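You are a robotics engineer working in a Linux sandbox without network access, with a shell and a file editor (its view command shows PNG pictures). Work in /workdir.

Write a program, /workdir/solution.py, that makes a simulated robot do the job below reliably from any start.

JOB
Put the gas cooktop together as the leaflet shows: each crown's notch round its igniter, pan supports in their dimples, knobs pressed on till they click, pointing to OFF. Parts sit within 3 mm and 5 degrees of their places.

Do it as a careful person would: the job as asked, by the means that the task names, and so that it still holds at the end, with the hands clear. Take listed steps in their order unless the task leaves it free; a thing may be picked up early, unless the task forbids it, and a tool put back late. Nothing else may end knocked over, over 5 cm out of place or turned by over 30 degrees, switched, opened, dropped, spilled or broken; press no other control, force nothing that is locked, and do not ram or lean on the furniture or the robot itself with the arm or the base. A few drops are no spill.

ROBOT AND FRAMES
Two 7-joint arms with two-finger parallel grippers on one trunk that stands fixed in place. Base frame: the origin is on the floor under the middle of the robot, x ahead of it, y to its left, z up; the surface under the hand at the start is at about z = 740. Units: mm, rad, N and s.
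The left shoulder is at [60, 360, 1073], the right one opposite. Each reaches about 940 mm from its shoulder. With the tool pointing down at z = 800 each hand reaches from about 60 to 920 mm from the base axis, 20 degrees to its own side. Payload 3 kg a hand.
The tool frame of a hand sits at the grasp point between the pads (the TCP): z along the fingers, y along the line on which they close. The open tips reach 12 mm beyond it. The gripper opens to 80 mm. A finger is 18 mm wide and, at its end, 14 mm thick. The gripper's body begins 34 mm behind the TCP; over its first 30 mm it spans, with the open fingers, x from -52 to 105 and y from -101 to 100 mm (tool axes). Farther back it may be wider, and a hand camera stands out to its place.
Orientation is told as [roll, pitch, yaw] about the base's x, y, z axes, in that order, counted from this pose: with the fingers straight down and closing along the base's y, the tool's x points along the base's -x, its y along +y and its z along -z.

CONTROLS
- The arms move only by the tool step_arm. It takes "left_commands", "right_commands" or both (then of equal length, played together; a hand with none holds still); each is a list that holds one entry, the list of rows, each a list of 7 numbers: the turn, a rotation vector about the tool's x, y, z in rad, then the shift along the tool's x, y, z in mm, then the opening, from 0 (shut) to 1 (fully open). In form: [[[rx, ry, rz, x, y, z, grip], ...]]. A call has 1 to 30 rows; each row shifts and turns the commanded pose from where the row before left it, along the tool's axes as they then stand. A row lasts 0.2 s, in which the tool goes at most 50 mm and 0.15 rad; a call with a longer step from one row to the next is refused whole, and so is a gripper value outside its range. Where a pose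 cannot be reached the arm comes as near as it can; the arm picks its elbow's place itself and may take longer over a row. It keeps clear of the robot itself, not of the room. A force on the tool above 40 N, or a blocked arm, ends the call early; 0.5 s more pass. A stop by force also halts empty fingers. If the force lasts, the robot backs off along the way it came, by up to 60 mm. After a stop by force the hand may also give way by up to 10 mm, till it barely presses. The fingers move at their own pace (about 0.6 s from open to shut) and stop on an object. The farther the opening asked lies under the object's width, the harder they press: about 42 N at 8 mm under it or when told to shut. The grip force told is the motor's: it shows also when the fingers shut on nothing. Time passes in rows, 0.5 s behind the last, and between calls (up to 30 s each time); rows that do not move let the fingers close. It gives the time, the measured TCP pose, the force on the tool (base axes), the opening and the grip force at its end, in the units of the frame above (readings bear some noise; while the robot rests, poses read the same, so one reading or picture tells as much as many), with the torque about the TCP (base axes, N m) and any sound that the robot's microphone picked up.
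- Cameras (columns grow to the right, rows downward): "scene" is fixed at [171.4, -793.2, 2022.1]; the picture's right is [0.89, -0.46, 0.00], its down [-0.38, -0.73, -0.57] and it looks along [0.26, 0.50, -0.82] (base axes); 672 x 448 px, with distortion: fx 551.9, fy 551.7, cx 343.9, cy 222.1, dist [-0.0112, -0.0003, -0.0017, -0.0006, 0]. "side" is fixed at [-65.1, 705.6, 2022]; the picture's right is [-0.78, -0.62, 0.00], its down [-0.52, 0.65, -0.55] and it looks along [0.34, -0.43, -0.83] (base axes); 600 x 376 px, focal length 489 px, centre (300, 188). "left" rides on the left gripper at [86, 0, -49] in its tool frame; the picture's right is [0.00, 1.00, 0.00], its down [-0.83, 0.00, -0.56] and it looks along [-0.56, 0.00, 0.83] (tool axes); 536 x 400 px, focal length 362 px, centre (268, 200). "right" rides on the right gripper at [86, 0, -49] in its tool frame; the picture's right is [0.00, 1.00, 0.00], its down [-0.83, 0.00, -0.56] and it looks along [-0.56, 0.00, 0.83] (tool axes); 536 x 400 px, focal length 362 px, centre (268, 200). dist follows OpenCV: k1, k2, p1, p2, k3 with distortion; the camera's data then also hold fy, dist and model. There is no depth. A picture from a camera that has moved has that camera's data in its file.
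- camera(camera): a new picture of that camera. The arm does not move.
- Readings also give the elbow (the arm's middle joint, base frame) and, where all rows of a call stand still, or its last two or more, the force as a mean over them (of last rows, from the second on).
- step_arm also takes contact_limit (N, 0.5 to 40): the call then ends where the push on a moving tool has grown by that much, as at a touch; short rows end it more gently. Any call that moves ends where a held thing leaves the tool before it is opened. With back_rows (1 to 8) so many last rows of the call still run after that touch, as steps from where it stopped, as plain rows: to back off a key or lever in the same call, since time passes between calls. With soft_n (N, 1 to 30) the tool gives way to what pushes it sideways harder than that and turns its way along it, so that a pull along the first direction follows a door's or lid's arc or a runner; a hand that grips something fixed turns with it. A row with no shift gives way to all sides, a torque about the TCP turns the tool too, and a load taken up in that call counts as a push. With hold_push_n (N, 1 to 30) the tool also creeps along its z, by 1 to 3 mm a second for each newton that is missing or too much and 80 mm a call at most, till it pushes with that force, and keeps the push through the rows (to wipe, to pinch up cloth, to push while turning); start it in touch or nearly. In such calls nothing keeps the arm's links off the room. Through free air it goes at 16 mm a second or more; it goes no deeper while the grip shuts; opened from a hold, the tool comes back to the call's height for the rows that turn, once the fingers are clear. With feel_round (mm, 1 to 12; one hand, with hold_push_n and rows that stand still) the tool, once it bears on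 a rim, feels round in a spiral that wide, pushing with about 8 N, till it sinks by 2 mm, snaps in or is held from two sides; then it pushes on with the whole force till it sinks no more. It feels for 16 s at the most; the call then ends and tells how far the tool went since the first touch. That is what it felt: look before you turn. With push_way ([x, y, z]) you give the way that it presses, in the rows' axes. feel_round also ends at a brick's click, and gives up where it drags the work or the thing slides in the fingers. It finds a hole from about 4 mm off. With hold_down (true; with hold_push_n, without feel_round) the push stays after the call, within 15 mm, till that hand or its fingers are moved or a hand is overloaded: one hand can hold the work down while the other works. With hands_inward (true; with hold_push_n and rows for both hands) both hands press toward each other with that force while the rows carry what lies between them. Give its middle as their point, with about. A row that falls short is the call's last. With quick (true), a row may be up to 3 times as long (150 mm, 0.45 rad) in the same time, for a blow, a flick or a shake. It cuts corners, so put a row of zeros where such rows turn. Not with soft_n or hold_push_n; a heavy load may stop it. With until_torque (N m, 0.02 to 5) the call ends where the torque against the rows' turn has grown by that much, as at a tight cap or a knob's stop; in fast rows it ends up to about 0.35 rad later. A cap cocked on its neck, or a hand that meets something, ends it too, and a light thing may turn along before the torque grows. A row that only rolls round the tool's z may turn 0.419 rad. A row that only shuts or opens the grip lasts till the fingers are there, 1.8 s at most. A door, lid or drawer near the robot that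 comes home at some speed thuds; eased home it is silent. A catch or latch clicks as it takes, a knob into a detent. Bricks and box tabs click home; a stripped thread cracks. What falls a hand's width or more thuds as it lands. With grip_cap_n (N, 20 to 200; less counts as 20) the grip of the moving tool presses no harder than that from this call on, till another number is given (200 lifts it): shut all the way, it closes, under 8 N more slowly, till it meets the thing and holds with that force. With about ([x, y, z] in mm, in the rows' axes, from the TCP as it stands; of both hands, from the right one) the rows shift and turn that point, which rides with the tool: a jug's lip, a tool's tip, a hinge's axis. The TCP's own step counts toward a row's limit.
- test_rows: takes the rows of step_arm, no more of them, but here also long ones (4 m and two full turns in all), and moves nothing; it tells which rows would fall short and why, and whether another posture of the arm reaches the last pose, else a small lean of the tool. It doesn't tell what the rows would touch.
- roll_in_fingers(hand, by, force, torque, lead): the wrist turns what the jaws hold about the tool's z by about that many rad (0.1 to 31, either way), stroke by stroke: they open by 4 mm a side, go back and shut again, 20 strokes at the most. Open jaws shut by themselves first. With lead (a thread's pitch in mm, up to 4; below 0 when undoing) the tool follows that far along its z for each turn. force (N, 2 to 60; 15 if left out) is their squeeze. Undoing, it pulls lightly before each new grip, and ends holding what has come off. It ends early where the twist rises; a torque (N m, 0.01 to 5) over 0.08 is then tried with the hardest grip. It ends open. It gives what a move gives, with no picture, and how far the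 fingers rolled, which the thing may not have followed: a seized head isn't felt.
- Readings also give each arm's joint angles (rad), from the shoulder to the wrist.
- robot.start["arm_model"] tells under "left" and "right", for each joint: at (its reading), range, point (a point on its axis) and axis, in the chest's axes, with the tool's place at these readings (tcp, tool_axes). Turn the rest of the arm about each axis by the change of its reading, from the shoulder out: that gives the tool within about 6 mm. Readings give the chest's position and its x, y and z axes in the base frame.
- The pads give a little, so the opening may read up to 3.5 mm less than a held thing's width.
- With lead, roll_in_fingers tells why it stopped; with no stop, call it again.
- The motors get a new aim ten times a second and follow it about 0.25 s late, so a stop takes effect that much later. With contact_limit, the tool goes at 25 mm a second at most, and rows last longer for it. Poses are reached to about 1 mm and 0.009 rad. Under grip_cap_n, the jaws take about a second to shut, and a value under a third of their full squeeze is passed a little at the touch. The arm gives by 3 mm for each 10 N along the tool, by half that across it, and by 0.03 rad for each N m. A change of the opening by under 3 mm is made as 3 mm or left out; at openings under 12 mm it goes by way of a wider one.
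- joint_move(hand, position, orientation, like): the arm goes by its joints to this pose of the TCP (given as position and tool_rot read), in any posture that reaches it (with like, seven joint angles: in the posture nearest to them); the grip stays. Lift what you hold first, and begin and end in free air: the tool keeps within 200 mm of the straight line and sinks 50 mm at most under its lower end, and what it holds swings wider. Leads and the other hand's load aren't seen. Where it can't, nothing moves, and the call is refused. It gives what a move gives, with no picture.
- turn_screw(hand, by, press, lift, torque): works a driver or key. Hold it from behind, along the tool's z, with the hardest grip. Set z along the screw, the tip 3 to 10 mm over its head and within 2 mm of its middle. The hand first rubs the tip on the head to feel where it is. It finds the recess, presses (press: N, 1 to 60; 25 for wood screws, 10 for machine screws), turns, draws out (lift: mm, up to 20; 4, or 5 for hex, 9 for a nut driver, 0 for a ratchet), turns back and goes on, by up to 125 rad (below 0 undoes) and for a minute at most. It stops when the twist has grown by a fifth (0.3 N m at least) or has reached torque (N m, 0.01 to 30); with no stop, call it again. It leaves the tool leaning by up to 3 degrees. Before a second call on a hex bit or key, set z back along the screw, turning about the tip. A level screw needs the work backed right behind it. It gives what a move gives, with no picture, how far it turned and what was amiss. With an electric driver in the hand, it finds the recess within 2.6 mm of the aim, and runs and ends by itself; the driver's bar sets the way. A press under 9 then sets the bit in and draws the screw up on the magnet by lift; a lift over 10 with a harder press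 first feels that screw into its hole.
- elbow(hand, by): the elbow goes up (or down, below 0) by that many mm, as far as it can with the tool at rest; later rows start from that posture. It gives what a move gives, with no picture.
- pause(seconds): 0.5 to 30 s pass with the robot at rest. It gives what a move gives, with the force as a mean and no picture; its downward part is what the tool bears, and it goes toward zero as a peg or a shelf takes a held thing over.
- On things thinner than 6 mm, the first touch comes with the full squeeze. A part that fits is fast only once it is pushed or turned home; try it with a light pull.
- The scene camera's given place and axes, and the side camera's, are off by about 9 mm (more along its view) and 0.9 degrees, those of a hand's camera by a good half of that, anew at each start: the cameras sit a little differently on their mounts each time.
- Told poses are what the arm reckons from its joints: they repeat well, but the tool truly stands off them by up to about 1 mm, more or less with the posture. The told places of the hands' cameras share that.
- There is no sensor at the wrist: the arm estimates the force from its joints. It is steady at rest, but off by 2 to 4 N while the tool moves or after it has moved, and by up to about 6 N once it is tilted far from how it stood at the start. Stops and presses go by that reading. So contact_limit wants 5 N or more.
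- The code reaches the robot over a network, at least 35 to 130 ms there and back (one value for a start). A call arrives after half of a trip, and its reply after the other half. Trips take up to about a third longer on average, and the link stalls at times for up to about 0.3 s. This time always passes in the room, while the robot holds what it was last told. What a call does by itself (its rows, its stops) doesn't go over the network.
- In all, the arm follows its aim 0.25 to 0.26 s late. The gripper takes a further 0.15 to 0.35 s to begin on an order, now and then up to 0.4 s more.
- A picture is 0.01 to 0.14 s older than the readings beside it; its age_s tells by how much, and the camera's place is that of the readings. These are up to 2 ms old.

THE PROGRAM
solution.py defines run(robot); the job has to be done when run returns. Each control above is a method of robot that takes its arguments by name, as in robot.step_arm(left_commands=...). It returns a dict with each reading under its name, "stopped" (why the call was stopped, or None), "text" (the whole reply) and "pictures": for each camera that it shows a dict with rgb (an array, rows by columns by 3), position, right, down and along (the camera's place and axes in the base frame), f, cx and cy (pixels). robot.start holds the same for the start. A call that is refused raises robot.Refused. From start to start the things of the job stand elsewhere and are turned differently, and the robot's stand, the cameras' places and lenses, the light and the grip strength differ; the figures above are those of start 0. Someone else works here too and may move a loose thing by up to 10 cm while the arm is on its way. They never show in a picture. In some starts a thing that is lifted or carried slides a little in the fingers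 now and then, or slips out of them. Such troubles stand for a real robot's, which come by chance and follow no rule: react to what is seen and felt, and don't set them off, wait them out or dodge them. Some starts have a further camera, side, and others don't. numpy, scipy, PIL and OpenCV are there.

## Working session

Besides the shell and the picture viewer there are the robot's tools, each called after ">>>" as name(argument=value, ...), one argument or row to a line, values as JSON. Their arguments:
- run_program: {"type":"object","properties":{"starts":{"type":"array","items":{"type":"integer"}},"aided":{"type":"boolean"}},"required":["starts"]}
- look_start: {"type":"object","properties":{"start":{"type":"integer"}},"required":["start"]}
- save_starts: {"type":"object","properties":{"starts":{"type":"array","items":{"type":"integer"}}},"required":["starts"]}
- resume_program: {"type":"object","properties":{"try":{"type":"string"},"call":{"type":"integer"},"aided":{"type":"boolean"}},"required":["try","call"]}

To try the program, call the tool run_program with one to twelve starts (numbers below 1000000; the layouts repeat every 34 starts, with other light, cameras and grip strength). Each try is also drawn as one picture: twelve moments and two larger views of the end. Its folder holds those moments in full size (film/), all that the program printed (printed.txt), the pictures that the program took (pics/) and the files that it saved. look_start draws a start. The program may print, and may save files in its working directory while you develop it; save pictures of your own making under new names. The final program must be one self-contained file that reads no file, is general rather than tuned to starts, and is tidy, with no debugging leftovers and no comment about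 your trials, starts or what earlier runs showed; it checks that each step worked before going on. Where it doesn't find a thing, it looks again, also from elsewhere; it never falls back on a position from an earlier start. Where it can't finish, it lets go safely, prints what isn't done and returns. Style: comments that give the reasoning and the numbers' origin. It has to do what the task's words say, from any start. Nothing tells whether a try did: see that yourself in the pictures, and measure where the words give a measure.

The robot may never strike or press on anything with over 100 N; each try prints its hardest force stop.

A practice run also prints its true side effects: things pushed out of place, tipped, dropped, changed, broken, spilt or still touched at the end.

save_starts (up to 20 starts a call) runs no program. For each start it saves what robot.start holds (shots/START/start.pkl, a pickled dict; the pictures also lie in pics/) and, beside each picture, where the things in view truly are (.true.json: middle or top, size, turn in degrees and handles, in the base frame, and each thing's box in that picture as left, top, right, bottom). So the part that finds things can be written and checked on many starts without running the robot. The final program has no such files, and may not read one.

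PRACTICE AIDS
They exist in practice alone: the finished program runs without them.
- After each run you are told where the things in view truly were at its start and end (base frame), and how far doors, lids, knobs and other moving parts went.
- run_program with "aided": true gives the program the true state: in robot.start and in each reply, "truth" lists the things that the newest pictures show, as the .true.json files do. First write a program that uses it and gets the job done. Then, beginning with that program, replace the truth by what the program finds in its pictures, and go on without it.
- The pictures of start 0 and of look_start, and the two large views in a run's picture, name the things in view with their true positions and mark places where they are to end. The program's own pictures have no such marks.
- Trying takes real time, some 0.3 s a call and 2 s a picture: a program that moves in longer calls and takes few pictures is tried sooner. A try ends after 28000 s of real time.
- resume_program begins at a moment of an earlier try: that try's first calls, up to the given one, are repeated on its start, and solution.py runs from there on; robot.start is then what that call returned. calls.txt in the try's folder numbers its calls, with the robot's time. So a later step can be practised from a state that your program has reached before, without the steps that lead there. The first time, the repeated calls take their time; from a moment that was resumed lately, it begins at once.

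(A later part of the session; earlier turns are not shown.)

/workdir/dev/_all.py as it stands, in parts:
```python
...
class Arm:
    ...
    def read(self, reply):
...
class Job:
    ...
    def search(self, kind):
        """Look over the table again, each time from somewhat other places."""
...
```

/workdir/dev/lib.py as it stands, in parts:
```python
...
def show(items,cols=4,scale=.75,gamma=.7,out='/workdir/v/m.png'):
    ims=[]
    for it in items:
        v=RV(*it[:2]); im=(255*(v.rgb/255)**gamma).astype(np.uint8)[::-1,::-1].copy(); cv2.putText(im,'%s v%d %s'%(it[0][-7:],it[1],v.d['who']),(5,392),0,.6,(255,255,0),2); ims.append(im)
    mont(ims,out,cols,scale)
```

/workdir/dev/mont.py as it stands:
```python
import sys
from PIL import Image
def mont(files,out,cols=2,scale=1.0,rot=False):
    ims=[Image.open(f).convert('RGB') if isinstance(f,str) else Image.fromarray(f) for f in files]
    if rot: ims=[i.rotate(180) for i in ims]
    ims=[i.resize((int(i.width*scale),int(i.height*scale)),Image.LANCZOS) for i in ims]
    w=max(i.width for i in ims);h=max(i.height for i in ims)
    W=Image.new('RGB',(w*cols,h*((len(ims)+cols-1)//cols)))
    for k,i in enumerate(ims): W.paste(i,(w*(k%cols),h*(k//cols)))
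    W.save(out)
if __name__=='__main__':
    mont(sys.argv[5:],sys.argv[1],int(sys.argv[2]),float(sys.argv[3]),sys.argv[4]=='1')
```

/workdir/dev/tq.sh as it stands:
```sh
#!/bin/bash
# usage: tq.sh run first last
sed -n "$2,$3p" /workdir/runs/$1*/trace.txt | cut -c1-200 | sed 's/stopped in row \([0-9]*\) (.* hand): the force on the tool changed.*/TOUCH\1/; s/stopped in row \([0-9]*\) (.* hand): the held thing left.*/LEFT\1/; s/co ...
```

```bash
cd /workdir && dev/tq.sh 021_start58 296 334 | grep -v "plate_in\|LOOK" | cut -c1-165; dev/tq.sh 021_start56 316 336 | grep "#\|CHOOSE"| cut -c1-150; python - <<'E'
import sys; sys.path.insert(0,'/workdir/dev')
from lib import *
import re
L=open('/workdir/runs/021_start58/trace.txt').read().splitlines()
ns=[int(re.search(r'v(\d+)',l).group(1)) for l in L[276:345] if 'LOOK' in l]
show([('021_start58',n) for n in ns[:12]])
E
```

```text
 374 #259 clasp r 2 [506.5,-445.6,787] [0,-0.2,63.2] f [-1.1,1.6,0.8] w 4.8 e [239,-406,1342] 
 381 #261 line_up r 28 [607.4,121.3,856.1] [-0.4,-0.2,89.7] f [-1.3,1.7,-3.4] w 4.8 e [306,-208,1225] 
 381 fit check_hold m0.65 n402 d [0,0.3,-0.2] rpy[0.4,0,0] -> [608,160.1,808.9] 89.8
 381 hold [-38.6,-0.1,47.3] part [608,160.1,808.9] rpy[-0.3,-0.4,89.8] []
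 383 #263 line_up r 3 [605.4,121.4,853] [0.2,0,89.5] f [0,1.3,-3] w 4.8 e [306,-207,1224] 
 383 fit check_hold m0.63 n393 d [-0.1,0,0] rpy[0.1,0,0] -> [605.6,160,805.7] 89.5
 383 hold [-38.6,0,47.3] part [605.6,160,805.7] rpy[0.2,-0.3,89.5] []
 384 #265 line_up r 3 [605.1,121.3,853.1] [0.1,0.2,89.5] f [0.9,1.2,-2.9] w 4.8 e [306,-207,1224] 
 386 #266 put_home r 10 {'cl': 6} [604.5,120.6,841.6] [0.2,0.4,90.1] f [1.1,1.1,-3] w 4.8 e [308,-205,1219] TOUCH7
 403 #267 put_home r 10 {'hold_push_n': 6,'feel_round': 4} [605.8,119,839.2] [0.5,0.3,91.1] f [-3.1,1.2,-0.8] w 4.8 e [309,-206,1217] 
 406 #268 let_go r 2 [605.9,119,839.3] [0.5,0.3,91.1] f [-1.4,0.2,-1.5] w 20.8 e [309,-206,1217] 
 408 #269 let_go r 6 [606.3,118.9,892.8] [0.5,0.3,91.1] f [-0.7,0.2,0.1] w 20.8 e [299,-213,1241] 
 408 fit inspect m0.59 n987 d [0.6,-0.4,1] rpy[0.1,1.4,1] -> [605.7,159.2,790.8] 91
 408 SEATED pan support over the large burner [([606,159,816],1,2,[790,842])]
 408 CHOOSE pan support over the small burner left c18.1 [525.6,371.1,803.3] [-53,0,0] STAGE
 413 #272 take r 20 [342.2,-600.8,1060] [0,-0.3,0] f [-0.8,-0.3,-0.2] w 20.8 e [-37,-334,1384] 
 415 #274 take l 9 [526,370.6,873.1] [0,0,-53.2] f [1.1,-0.5,2.3] w 0 e [181,331,1375] 
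 417 #275 take l 2 [525.8,370.8,873.1] [0,0,-53.1] f [1.1,-0.4,2.3] w 21.1 e [181,331,1375] 
 417 fit refit m0.63 n903 d [-2.4,-3.1,0.2] rpy[0,-0.3,-1] -> [548,329.5,765.2] 36
 417 CHOOSE pan support over the small burner left c16.2 [523.8,368.5,803.3] [-54,0,0] STAGE
 418 #278 take l 3 [523.1,368.2,873.2] [0,0,-54] f [1.9,-0.5,2.6] w 21.1 e [179,332,1376] 
 419 #279 take l 2 [523.1,368.2,873] [0,0,-54] f [1.9,-0.4,2.7] w 21.1 e [179,332,1376] 
 419 fit refit m0.60 n912 d [-0.3,0,-0.2] rpy[0,0,0] -> [547.7,329.5,765] 36
 419 CHOOSE pan support over the small burner left c16.1 [523.4,368.4,803.1] [-54,0,0] STAGE
 421 #281 close_on l 3 [524.1,368.7,873.3] [0,0,-54] f [1.5,-1.1,2.1] w 21.1 e [179,331,1376] 
 425 #282 close_on l 17 {'cl': 8} [523.9,368.8,802.9] [0,0,-54] f [1.5,1.6,2.8] w 21.1 e [235,303,1342] 
 425 fit refit m0.66 n528 d [1.1,-0.3,-1.6] rpy[0.6,-0.7,0.3] -> [548.8,329.2,763.4] 36.3
 426 #284 close_on l 3 {'cl': 8} [523.7,367.5,803] [0,0,-54] f [1.7,1.8,2.5] w 21.1 e [235,302,1343] 
 428 #285 clasp l 2 [523.8,367.6,803.3] [-0.8,0,-53.6] f [3.6,2.2,3.4] w 5.4 e [235,303,1343] 
 433 #287 set_aside l 22 [697.9,470.2,873.1] [4.7,10.3,-0.3] f [0.6,1.1,-4.2] w 4.8 e [322,292,1255] 
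 413 CHOOSE pan support over the small burner left c7.7 [423.6,341.3,786.5] [-95.7,0,0] direct
 418 #282 take r 17 [340.5,-599.9,1060.9] [0,0.3,0.3] f [0.2,-1.6,1.1] w 20.8 e [84,-208,1361] 
 422 #284 take l 16 [424,341.4,857.1] [-0.1,-0.1,-95.6] f [1.6,-0.5,2.3] w 20.1 e [121,497,1363] 
 423 #285 take l 2 [424,341.4,857.1] [-0.1,-0.1,-95.6] f [1.6,-0.5,2.3] w 20.1 e [121,497,1363] 
 423 CHOOSE pan support over the small burner left c5.7 [424.1,341.3,786.5] [-95.8,0,0] direct
 424 #287 close_on l 3 [424,341.4,857.1] [-0.1,-0.1,-95.6] f [1.5,-0.6,2.3] w 20.1 e [121,497,1363] 
 428 #288 close_on l 17 {'cl': 8} [424,340.8,785.7] [0,0.3,-96.1] f [0.1,-1.2,2.9] w 20.1 e [196,504,1332] 
 430 #290 close_on l 3 {'cl': 8} [424,341.4,786.8] [0.2,-0.3,-95.6] f [0.8,-1,2.2] w 20.1 e [195,506,1333] 
 431 #291 clasp l 2 [423.7,341.4,786.7] [0.2,-0.3,-95.7] f [-0.5,-0.6,2] w 4.7 e [194,506,1333] 
 436 #293 line_up l 21 [473.9,75.8,892] [0.3,-0.1,-92.3] f [0.5,0.8,-1.8] w 4.7 e [226,373,1354] 
 438 #294 line_up l 3 [476.7,32.2,892] [0.1,-0.1,-91.9] f [0.7,-0.5,1.2] w 79.7 e [262,376,1329] 
 440 #295 line_up l 3 [476.7,32.2,892] [0.1,-0.1,-91.9] f [0.7,-0.4,1.3] w 0 e [262,376,1329] 
 442 #296 empty_hands l 3 [476.7,32.2,892] [0.1,-0.1,-91.9] f [0.7,-0.5,1.3] w 0 e [262,376,1329] 
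 444 #298 look_round l 6 [416.6,-19.8,1019] [0,26,-91.9] f [0.6,-0.6,1.1] w 0 e [309,347,1284] 
```

View /workdir/v/m.png

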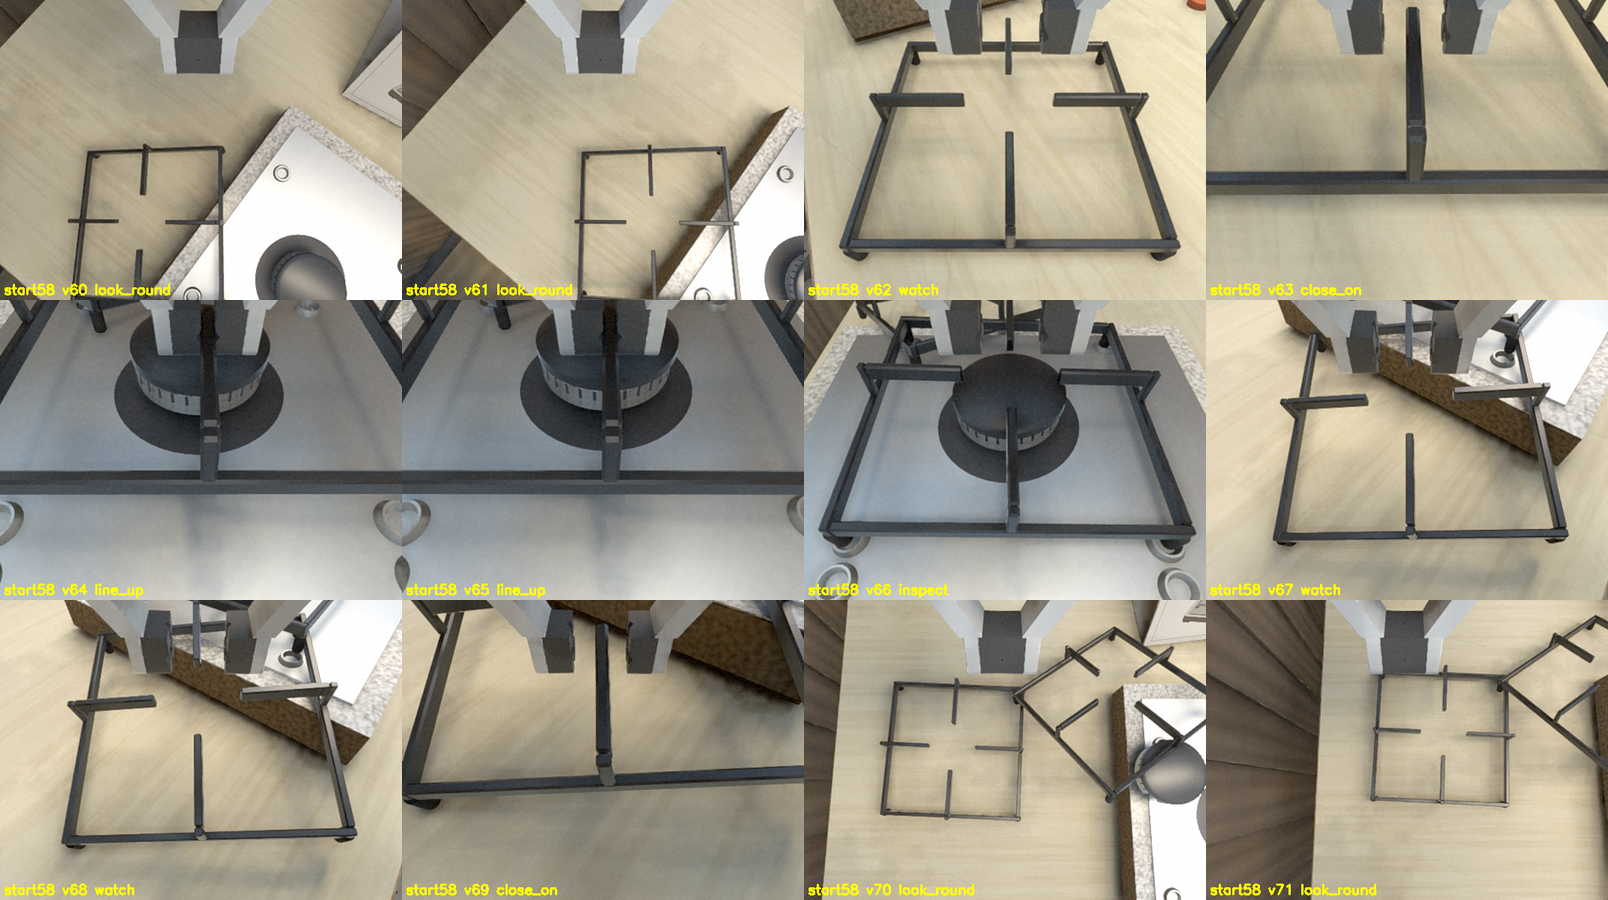

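```bash
cd /workdir; wc -l src/*.py; ls dev runs
```

```text
   73 src/00_head.py
  149 src/10_shapes.py
  280 src/20_view.py
  210 src/30_find.py
  164 src/40_arm.py
  118 src/50_room.py
  286 src/55_scene.py
  385 src/60_job.py
 1665 total
dev:
_all.py
ba.py
ba2.py
ba2_cam.npy
ba3.py
ba_cam.npy
ba_tool.npy
base.py
build.py
cal1.pkl
ck.pkl
ct.pkl
dbg.py
drops.py
ed.py
ev.sh
exp1.py
exp2.py
exp3.py
exp4.py
exp5.py
geo.py
inject.py
lay.py
ld.py
lf.pkl
lib.py
maps.py
meas.py
mont.py
rims.py
t_dark.py
t_find.py
t_find2.py
t_flip.py
t_plan.py
t_ptr.py
t_why.py
tq.sh
tr.sh
trace.py
truth.pkl

runs:
003_start1
004_start1
005_start1
006_start1
007_start1
009_start34
009_start35
009_start36
009_start37
009_start38
009_start39
009_start40
009_start41
009_start42
009_start43
009_start44
009_start45
010_start46
010_start47
010_start48
010_start49
010_start50
010_start51
010_start52
010_start53
010_start54
010_start55
010_start56
011_start57
011_start58
011_start59
011_start60
011_start61
011_start62
011_start63
011_start64
011_start65
011_start66
011_start67
012_start1
013_start1
014_start4
015_start1
016_start1
017_start34
017_start37
017_start38
017_start39
017_start40
017_start41
018_start42
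018_start43
018_start44
018_start45
018_start46
018_start47
018_start48
018_start49
018_start50
018_start51
018_start52
018_start53
019_start42
019_start46
020_start47
021_start54
021_start55
021_start56
021_start57
021_start58
021_start59
```

```bash
cd /workdir; cat src/00_head.py src/10_shapes.py src/20_view.py
```

```text
"""Assemble the gas cooktop in the leaflet's order: crowns, caps, pan supports, seals, knobs.

Everything is measured with the two hand cameras, by fitting the known shapes of the
things to the edges in the pictures.  The printed plate of the cooktop doubles as the
target on which each camera's mount is calibrated.  A part is looked at again just before
it is gripped, in the fingers just before it is set down, and once more on its seat.

Lengths are in mm and angles in rad.  The sizes of the things and of the hand were
measured in close-up pictures; heights of a thing count from its underside.
"""
from dataclasses import dataclass
from functools import cached_property, lru_cache
from itertools import islice, product

import cv2
import numpy as np
from scipy.ndimage import gaussian_filter1d, map_coordinates, maximum_filter
from scipy.spatial.transform import Rotation

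UP = np.array([0.0, 0.0, 1.0])
TABLE_Z = 740.0
PLATE_Z = TABLE_Z + 50.0        # the steel plate lies on a slab of worktop


# ---------------------------------------------------------------------------- poses

def turn(vector):
    return Rotation.from_rotvec(vector).as_matrix()


def wrap(angle, period=2 * np.pi):
    return (angle + period / 2) % period - period / 2


def heading(angle):
    return np.array([np.cos(angle), np.sin(angle), 0.0])


@dataclass
class Pose:
    """Where a frame stands: its origin, and its axes as columns."""
    p: np.ndarray
    R: np.ndarray

    @staticmethod
    def level(x, y, z, yaw=0.0):
        return Pose(np.array([x, y, z], float), turn(yaw * UP))

    def __call__(self, points):
        return np.asarray(points, float) @ self.R.T + self.p

    def __mul__(self, inner):
        return Pose(self(inner.p), self.R @ inner.R)

    def inverse(self):
        return Pose(-self.p @ self.R, self.R.T)

    def shifted(self, shift):
        return Pose(self.p + shift, self.R)

    def moved(self, step, frame):
        """Shifted by step[:3] along the frame's axes and turned by step[3:] about them."""
        return frame * Pose(np.asarray(step[:3], float), turn(step[3:])) * frame.inverse() * self

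    @property
    def yaw(self):
        return np.arctan2(self.R[1, 0], self.R[0, 0])

    @property
    def tilt(self):
        return np.arccos(np.clip(self.R[2, 2], -1, 1))


# ---------------------------------------------------------------------------- shapes

# How a piece's outline shows: the mix of R, G and B that rises on the way out of it.
# Grey metal may be lighter or darker than what is behind it, so any change counts there.
DARK, LIGHT, BRASS, RED, PAPER, ANY = range(6)
EDGE_MIX = np.array([[1 / 3, 1 / 3, 1 / 3], [-1 / 3, -1 / 3, -1 / 3], [-0.3, 0, 1], [-1, 1, 0],
                     [1, 0, -1], [0, 0, 0]])


@dataclass
class Piece:
    """A convex piece of a thing.

    Solid pieces (face 0) merge into one silhouette.  The others are flat marks, which show
    from above (face 1) or from below (face -1).
    """
    points: np.ndarray
    edge: int
    face: int = 0


def lathe(profile, at=(0, 0), sides=48):
    """Points of a body of revolution with these (radius, height) rims."""
    angles = np.arange(sides) * 2 * np.pi / sides
    return np.array([[at[0] + r * np.cos(a), at[1] + r * np.sin(a), z]
                     for r, z in profile for a in angles])


def box(xs, ys, zs):
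    return np.array(list(product(xs, ys, zs)), float)


def bar(*spans):
    """Corners of a box whose edges are bevelled by 1 mm."""
    return np.vstack([box(*[np.add(span, (0, 0) if axis == face else (1, -1))
                            for axis, span in enumerate(spans)]) for face in range(3)])


def quarters(points):
    return [points @ turn(k * np.pi / 2 * UP).T for k in range(4)]


# The cooktop's frame lies on the plate in the middle of the small burner, with x away from
# the robot and y toward the large burner.  The igniters stand on the -x side of their cups
# and the OFF dots on the +x side of their spindles.
BURNERS = {"large": (0.0, 195.0), "small": (0.0, 0.0)}
DISC_RADIUS = {"large": 50.8, "small": 41.8}
SPINDLES = [(55.0, -143.0), (-55.0, -143.0)]
SPINDLE_HEIGHT = 24.4
CUP_HEIGHT = 12.0
FOOT_SPAN = 86.0                # dimples, and the supports' feet, lie this far out in x and y
SLAB = ((-163.0, 163.0), (-208.0, 318.0), (-50.0, -1.0))
# The slab is fixed to the table, which stands in a corner of the room with a carton at its back.
TABLE = ((-220.0, 630.0), (-595.0, 705.0))
CARTON = ((390.0, 630.0), (370.0, 650.0), (-50.0, 52.0))
WALLS = (670.0, 770.0)
FLAME = np.array([[8.2, 0, 0], [-3, 5, 0], [-8.2, 2.5, 0], [-8.2, -2.5, 0], [-3, -5, 0]])

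DISCS = [Piece(lathe([(DISC_RADIUS[size], 0)], at), DARK, 1) for size, at in BURNERS.items()]
COOKTOP = DISCS + [Piece(box((-144.6, 144.6), (-189.6, 299.6), (0,)), ANY, 1)]
for spindle in SPINDLES:
    COOKTOP += [Piece(lathe([(2.9, 0)], np.add(spindle, (25, 0)), 16), DARK, 1),
                Piece(FLAME + (spindle[0], spindle[1] - 28, 0), DARK, 1),
                Piece(lathe([(3, 0), (3, SPINDLE_HEIGHT - 1.2), (1.9, SPINDLE_HEIGHT)], spindle, 16),
                      BRASS)]

# The leaflet is an A3 board that leans back on a prop; its frame lies in the middle of its
# lower edge, with x toward the prop.
LEAFLET_TOP = np.array([152.0, 0.0, 264.0])
LEAFLET = [Piece(np.array([k * LEAFLET_TOP + (0, y, 0) for k in (0, 1) for y in (-210, 210)]), PAPER)]


@dataclass(eq=False)
class Kind:
    """A kind of loose part.  A crown's notch and a knob's pointer lie on its +x side."""
    name: str
    family: str
    radius: float
    height: float
    top_radius: float
    rim_height: float           # of the middle of the side that the pads bear on
    grip_width: float
    grip_height: float          # of the TCP over the underside, with the tool upright
    seat_height: float          # of the underside over the plate, when the part is home
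    shape: list
    mark: np.ndarray = None     # three sides of the notch or the pointer, on the top

    @property
    def middle(self):
        return self.rim_height * UP

    @cached_property
    def corners(self):
        return np.vstack([piece.points for piece in self.shape])

    def resting(self, axes, point):
        """The pose with these axes whose middle is over the point, and its lowest corner level with it."""
        return Pose(point - axes @ self.middle * (1, 1, 0) - (self.corners @ axes[2]).min() * UP, axes)

    @property
    def marked_shape(self):
        if self.mark is None:
            return self.shape
        return self.shape + [Piece(self.mark, LIGHT if self.family == "knob" else ANY, 1)]


def crown(size, radius, notch_radius, notch_angle):
    # A ring on a neck that goes into the cup; the cap's spigot goes into the recess on top.
    top = radius - 1
    notch = [r * heading(side * notch_angle) + 22 * UP
             for r, side in ((top, 1), (notch_radius, 1), (notch_radius, -1), (top, -1))]
    return Kind(size + " crown", "crown", radius, 22.0, top, 15.0, 2 * radius - 1, 20.5, 3.0,
                [Piece(lathe([(radius, 8.5), (radius, 21), (top, 22)]), ANY),
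                 Piece(lathe([(14, 0), (14, 8.5)]), ANY),
                 Piece(lathe([(16.2, 22)]), ANY, 1),
                 Piece(lathe([(9, 17)]), ANY, 1),
                 Piece(lathe([(12.6, 0)]), ANY, -1),
                 Piece(lathe([(8.8, 0)]), ANY, -1)], np.array(notch))


def cap(size, radius):
    # A slightly domed disc on a spigot.
    return Kind(size + " cap", "cap", radius, 10.0, radius, 7.5, 2 * radius - 1, 15.5, 20.0,
                [Piece(lathe([(radius, 5), (radius, 10), (radius - 3, 11)]), DARK),
                 Piece(lathe([(14, 0), (14, 5)]), DARK)])


CROWNS = {"large": crown("large", 35.0, 26.0, 0.24), "small": crown("small", 26.0, 19.6, 0.32)}
CAPS = {"large": cap("large", 36.0), "small": cap("small", 27.0)}
# A rubber ring whose top has a bevelled edge and whose hole is countersunk underneath.
SEAL = Kind("spindle seal", "seal", 11.9, 9.0, 11.4, 4.5, 22.0, 14.0, 0.0,
            [Piece(lathe([(11.9, 0.2), (11.9, 8), (10.9, 9)]), RED),
             Piece(lathe([(3.4, 9)], sides=24), DARK, 1),
             Piece(lathe([(3.4, 1.2)], sides=24), DARK, -1)])
KNOB = Kind("knob", "knob", 19.0, 26.0, 16.4, 14.0, 33.5, 23.0, 2.0,
            [Piece(lathe([(17, 4), (17, 24.8), (15.8, 26)]), DARK),
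             Piece(lathe([(18.9, 0), (18.9, 3.2), (17, 4.5)]), DARK)],
            np.array([[15.6, 1.8, 26.3], [2, 1.8, 26.3], [2, -1.8, 26.3], [15.6, -1.8, 26.3]]))
# A square frame on four feet; from the middle of each side a post carries a bar that points
# inward and bears the pan.
SUPPORT = Kind("pan support", "support", 128.0, 44.0, 86.0, 39.0, 4.7, 46.5, 0.0,
               [Piece(points, DARK) for one in (bar((83, 89), (-89, 89), (14.6, 22)),
                                                bar((28.4, 87), (-2.5, 2.5), (34.4, 44)),
                                                bar((83.5, 88.5), (-2.5, 2.5), (19, 44)),
                                                lathe([(3, 0), (4.4, 1.5), (4.4, 15.5)], (86, 86), 12))
                for points in quarters(one)])
ROUND_KINDS = [*CROWNS.values(), *CAPS.values(), SEAL, KNOB]


# ---------------------------------------------------------------------------- pictures

# The hand camera's nominal place in the tool frame; it looks 34 degrees off the fingers.
CAMERA_TILT = np.arctan2(0.5628, 0.8266)
CAMERA_IN_TOOL = Pose(np.array([85.7, 0.0, -49.2]),
                      turn([0, -CAMERA_TILT, 0]) @ turn(np.pi / 2 * UP))


def finger_pieces(opening):
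    """Corners of both fingers in the tool frame: the pad, and the shank that slants outward."""
    inner = opening / 2
    pad = box((-9.5, 9.5), (inner - 1, inner + 15), (-5.5, 12.5))
    shank = np.vstack([box((-10, 10), (inner + 8, inner + 15), (-5,)),
                       box((-12, 12), (inner + 14, inner + 27), (-20, -36))])
    return [points * (1, side, 1) for points in (pad, shank) for side in (1, -1)]


def sample(image, pixels):
    return np.stack([map_coordinates(layer, [pixels[..., 1], pixels[..., 0]], order=1, mode="nearest")
                     for layer in image.transpose(2, 0, 1)], axis=-1)


class View:
    """A picture of a hand camera, with the pose of the tool that it was taken from."""

    def __init__(self, picture, tcp, opening, mount):
        rgb = picture["rgb"].astype(np.float32)
        # The root brings out edges in the hand's shadow, and leaves those in mid-grey as they are.
        self.levels = 2 * np.sqrt(110 * (rgb + 6))
        # Logarithms make contrasts independent of the exposure.  Layers: brightness,
        # red over green, blue over red.
        red, green, blue = np.log(cv2.GaussianBlur(rgb, (0, 0), 0.7) + 8).transpose(2, 0, 1)
        self.tones = np.dstack([(red + green + blue) / 3, red - green, blue - red])
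        self.focal = picture["f"]
        self.centre = np.array([picture["cx"], picture["cy"]]) - 0.5
        # The camera's axes are told with more digits than the tool's.
        axes = np.column_stack([picture["right"], picture["down"], picture["along"]])
        self.tool = Pose(np.array(tcp, float),
                         Rotation.from_matrix(axes).as_matrix() @ CAMERA_IN_TOOL.R.T)
        self.opening = opening
        self.set_mount(mount)

    def set_mount(self, mount):
        """mount: the camera's shift and turn from its nominal place, in its own axes."""
        self.camera = self.tool * CAMERA_IN_TOOL * Pose(mount[:3], turn(mount[3:]))
        self.open = np.zeros(self.levels.shape[:2], np.uint8)
        self.open[3:-3, 3:-3] = 1
        for piece in finger_pieces(self.opening):
            self.cover(self.tool(piece), self.open, margin=4)

    def project(self, points):
        local = (points - self.camera.p) @ self.camera.R
        return self.centre + self.focal * local[..., :2] / np.maximum(local[..., 2:], 1.0)

    def hull(self, points):
        return cv2.convexHull(np.clip(self.project(points), -5000, 5000).astype(np.float32))

    def cover(self, points, mask, margin=0):
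        """Clear the mask where a convex body with these corners shows."""
        hull = np.round(self.hull(points)).astype(np.int32)
        cv2.fillConvexPoly(mask, hull, 0)
        if margin:
            cv2.polylines(mask, [hull], True, 0, 2 * margin)

    def open_except(self, bodies):
        mask = self.open.copy()
        for body in bodies:
            self.cover(body, mask, margin=2)
        return mask

    def shows(self, pixels, mask=None):
        mask = self.open if mask is None else mask
        column, row = np.round(pixels[..., 0]).astype(int), np.round(pixels[..., 1]).astype(int)
        return mask[np.clip(row, 0, mask.shape[0] - 1), np.clip(column, 0, mask.shape[1] - 1)] > 0

    def tones_at(self, points, mask=None):
        """The tones where these points show, NaN where they don't."""
        pixels = self.project(points)
        return np.where(self.shows(pixels, mask)[..., None], sample(self.tones, pixels), np.nan)

    def aim(self, z):
        """The point at this height that shows in the middle of the picture."""
        along = self.camera.R[:, 2]
        return self.camera.p + along * (z - self.camera.p[2]) / along[2]

    def scale_at(self, point):
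        """Millimetres per pixel."""
        return np.linalg.norm(point - self.camera.p) / self.focal


class Grid:
    """A raster over a level rectangle, onto which pictures are laid out as maps."""

    def __init__(self, xs, ys, cell):
        self.cell = cell
        self.x, self.y = np.meshgrid(np.arange(*xs, cell), np.arange(*ys, cell), indexing="ij")

    @staticmethod
    def around(point, reach, cell):
        return Grid((point[0] - reach, point[0] + reach), (point[1] - reach, point[1] + reach), cell)

    def lay_out(self, view, image, z, mask=None):
        """The image on the plane at height z, and where the view shows that plane."""
        pixels = view.project(np.dstack([self.x, self.y, np.full_like(self.x, z, float)]))
        pixels = np.clip(pixels, -9, 9999).astype(np.float32)
        laid = cv2.remap(image, pixels, None, cv2.INTER_LINEAR, borderMode=cv2.BORDER_REPLICATE)
        return laid, view.shows(pixels, mask)

    def peaks(self, score, least, apart, most):
        score = np.nan_to_num(score, nan=-np.inf)
        size = int(2 * apart / self.cell) + 1
        rows, columns = np.nonzero((score == maximum_filter(score, size)) & (score > least))
        order = np.argsort(-score[rows, columns])[:most]
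        return list(zip(rows[order], columns[order]))

    def point(self, cell, z):
        return np.array([self.x[cell], self.y[cell], z])

    def offsets(self, radius):
        """x and y of the cells of a square filter."""
        steps = np.arange(-np.ceil(radius / self.cell), np.ceil(radius / self.cell) + 1) * self.cell
        return np.meshgrid(steps, steps, indexing="ij")

    def ring(self, inner, outer):
        distance = np.hypot(*self.offsets(outer))
        return (distance >= inner) & (distance <= outer)


def mean_under(kernel, image, shown):
    """The weighted mean of the shown cells under the kernel; NaN where most of it isn't shown."""
    kernel = np.float32(kernel / np.abs(kernel).sum())
    total, share = (cv2.filter2D(np.float32(layer), -1, weights, borderType=cv2.BORDER_CONSTANT)
                    for layer, weights in ((image * shown, kernel), (shown, np.abs(kernel))))
    return np.where(share > 0.45, total / np.maximum(share, 0.45), np.nan)


# ---------------------------------------------------------------------------- fitting shapes

def outline(view, shape, pose, mask):
    """Points about 3 pixels apart on a shape's outline: place, pixel, outward normal, edge."""
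    corners = [pose(piece.points) for piece in shape]
    found = []
    for piece, points in zip(shape, corners):
        sight = points - view.camera.p
        if (sight @ view.camera.R[:, 2]).max() < 20 or piece.face * sight[0] @ pose.R[:, 2] > 0:
            continue
        ring = points[cv2.convexHull(view.project(points).astype(np.float32), returnPoints=False)[:, 0]]
        sides = np.roll(ring, -1, axis=0) - ring
        lengths = np.linalg.norm(sides, axis=1)
        ends = np.cumsum(lengths)
        step = max(3 * view.scale_at(ring.mean(axis=0)), ends[-1] / 200)
        along = np.linspace(0, ends[-1], max(int(ends[-1] / step), 10), endpoint=False) + 1e-3
        side = np.searchsorted(ends, along)
        direction = sides[side] / lengths[side, None]
        places = ring[side] + direction * (along - ends[side] + lengths[side])[:, None]
        pixels = view.project(places)
        tangent = view.project(places + 0.1 * direction) - pixels
        normals = tangent[:, ::-1] * (1, -1) / (np.linalg.norm(tangent, axis=1, keepdims=True) + 1e-9)
        keep = view.shows(pixels + 2 * normals, mask) & view.shows(pixels - 2 * normals, mask)
        if not piece.face and keep.any():
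            clear = np.ones_like(view.open)
            for other, other_points in zip(shape, corners):
                if not other.face and other is not piece:
                    view.cover(other_points, clear)
            keep &= view.shows(pixels + 1.5 * normals, clear)
        found.append(np.column_stack([places, pixels, normals, np.full(len(side), piece.edge)])[keep])
    found = np.vstack(found) if found else np.zeros((0, 8))
    return found[:, :3], found[:, 3:5], found[:, 5:7], found[:, 7].astype(int)


@dataclass
class Edges:
    """Edges found across an outline."""
    places: np.ndarray
    pull: np.ndarray            # pixels that the outline moves outward per mm of each axis
    gap: np.ndarray             # pixels from the outline out to the edge
    weight: np.ndarray          # 0 where no edge shows, 1 for a clear one

    def slopes(self, frame):
        """How the outline answers shifts along the frame's axes and turns about them."""
        return np.hstack([self.pull @ frame.R, np.cross(self.places - frame.p, self.pull) @ frame.R])


def find_edges(view, shape, pose, reach, mask=None):
    """The strongest edge within reach (pixels) of each point of the shape's outline."""
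    places, pixels, normals, edge = outline(view, shape, pose, mask)
    offsets = np.arange(-reach - 2, reach + 2.01, 0.5)
    profiles = sample(view.levels, pixels[:, None] + normals[:, None] * offsets[:, None])
    rise = 2 * gaussian_filter1d(profiles, 1.4, axis=1, order=1, mode="nearest")
    strength = np.where((edge == ANY)[:, None], np.sqrt((rise ** 2).mean(axis=2)),
                        np.einsum("nok,nk->no", rise, EDGE_MIX[edge]))
    middle, before, after = strength[:, 1:-1], strength[:, :-2], strength[:, 2:]
    offsets = offsets[1:-1]
    is_peak = (middle >= before) & (middle > after) & (np.abs(offsets) <= reach)
    # Of two like edges the nearer one is the likelier.
    merit = np.where(is_peak, np.maximum(middle, 0), 0) * (1 - 0.5 * (offsets / reach) ** 2).clip(0)
    best = (np.arange(len(merit)), merit.argmax(axis=1))
    bend = np.minimum(before[best] - 2 * middle[best] + after[best], -1e-6)
    gap = offsets[best[1]] + np.clip(0.25 * (before[best] - after[best]) / bend, -0.25, 0.25)
    # Grain gives slopes of 1 to 2 grey levels per pixel.
    weight = np.where(merit[best] > 0, np.clip((middle[best] - 1.5) / 4, 0, 1), 0)
    pull = np.column_stack([((view.project(places + 0.1 * axis) - pixels) * normals).sum(axis=1) / 0.1
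                            for axis in np.eye(3)])
    return Edges(places, pull, gap, weight)


def solve_step(slopes, gap, weight, so_far, spread, tolerance):
    """Least squares that gives up on far edges; the unknowns stay near zero by their spread."""
    step = np.zeros(len(spread))
    scaled = slopes * spread
    for width in (3 * tolerance, 2 * tolerance, tolerance, tolerance):
        miss = gap - slopes @ step
        trust = weight / (1 + (miss / width) ** 2) ** 2
        normal = scaled.T @ (scaled * trust[:, None]) + np.eye(len(spread))
        step = spread * np.linalg.solve(normal, scaled.T @ (trust * gap) - so_far / spread)
    return step


@dataclass
class Fit:
    pose: Pose
    match: float                # share of the visible outline that lies on an edge
    count: int                  # visible points of the outline


def fit_shape(views, shape, pose, spread, reach, frame=None, screens=()):
    """Move a shape onto its edges.

    spread: how far the shifts along and the turns about the frame's axes may be off.
    reach: how far off the outline may be at first, in mm.
    screens: the corners of convex bodies that hide what is behind them.
    """
    frame = frame or Pose(pose.p, np.eye(3))
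    spread = np.maximum(np.array(spread, float), 1e-6)
    reach = max(reach / views[0].scale_at(frame.p), 2.0)
    masks = [view.open_except(screens) for view in views]
    total = np.zeros(6)
    for width in (reach, reach, max(reach / 2, 2), max(reach / 4, 2), 2):
        edges = [find_edges(view, shape, pose.moved(total, frame), width, mask)
                 for view, mask in zip(views, masks)]
        slopes = np.vstack([edge.slopes(frame.shifted(frame.R @ total[:3])) for edge in edges])
        gap, weight = np.hstack([(edge.gap, edge.weight) for edge in edges])
        step = solve_step(slopes, gap, weight, total, spread, max(width / 3, 0.7))
        total += step
    on_edge = weight * (np.abs(gap - slopes @ step) < 1.0)
    return Fit(pose.moved(total, frame), on_edge.sum() / max(len(on_edge), 1), len(on_edge))


def calibrate(views, mount, cooktop):
    """One camera's mount and the cooktop's pose, from views of the plate with the wrist turned.

    The mount is off by several mm and about 0.01 rad.  Each view also gets a small error of
    its own, since the told pose of the tool is off by up to 1 mm with the arm's posture.
    """
    spread = np.r_[[6.0] * 3, [0.012] * 3, 20, 20, 0.5, 1e-6, 1e-6, 0.05,
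                   np.tile([0.4] * 3 + [0.002] * 3, len(views))]
    total = np.r_[mount, np.zeros(len(spread) - 6)]
    frame = Pose(cooktop.p, np.eye(3))
    for shape, reach in ((DISCS, 16), (DISCS, 10), (DISCS, 5), (COOKTOP, 2.5), (COOKTOP, 1), (COOKTOP, 0)):
        rows, gaps, weights = [], [], []
        for k, view in enumerate(views):
            own = slice(12 + 6 * k, 18 + 6 * k)
            view.set_mount(total[:6] + total[own])
            width = max(reach / view.scale_at(cooktop.p), 2.0)
            edges = find_edges(view, shape, cooktop.moved(total[6:12], frame), width)
            slopes = np.zeros((len(edges.gap), len(spread)))
            slopes[:, :6] = slopes[:, own] = -edges.slopes(view.camera)
            slopes[:, 6:12] = edges.slopes(frame)
            rows.append(slopes)
            gaps.append(edges.gap)
            weights.append(edges.weight)
        rows, gaps, weights = np.vstack(rows), np.concatenate(gaps), np.concatenate(weights)
        step = solve_step(rows, gaps, weights, total, spread, max(reach / 2, 0.7))
        total += step
    for view in views:
        view.set_mount(total[:6])
    on_edge = weights * (np.abs(gaps - rows @ step) < 1.0)
    return total[:6], Fit(cooktop.moved(total[6:12], frame), on_edge.mean(), len(on_edge))
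```

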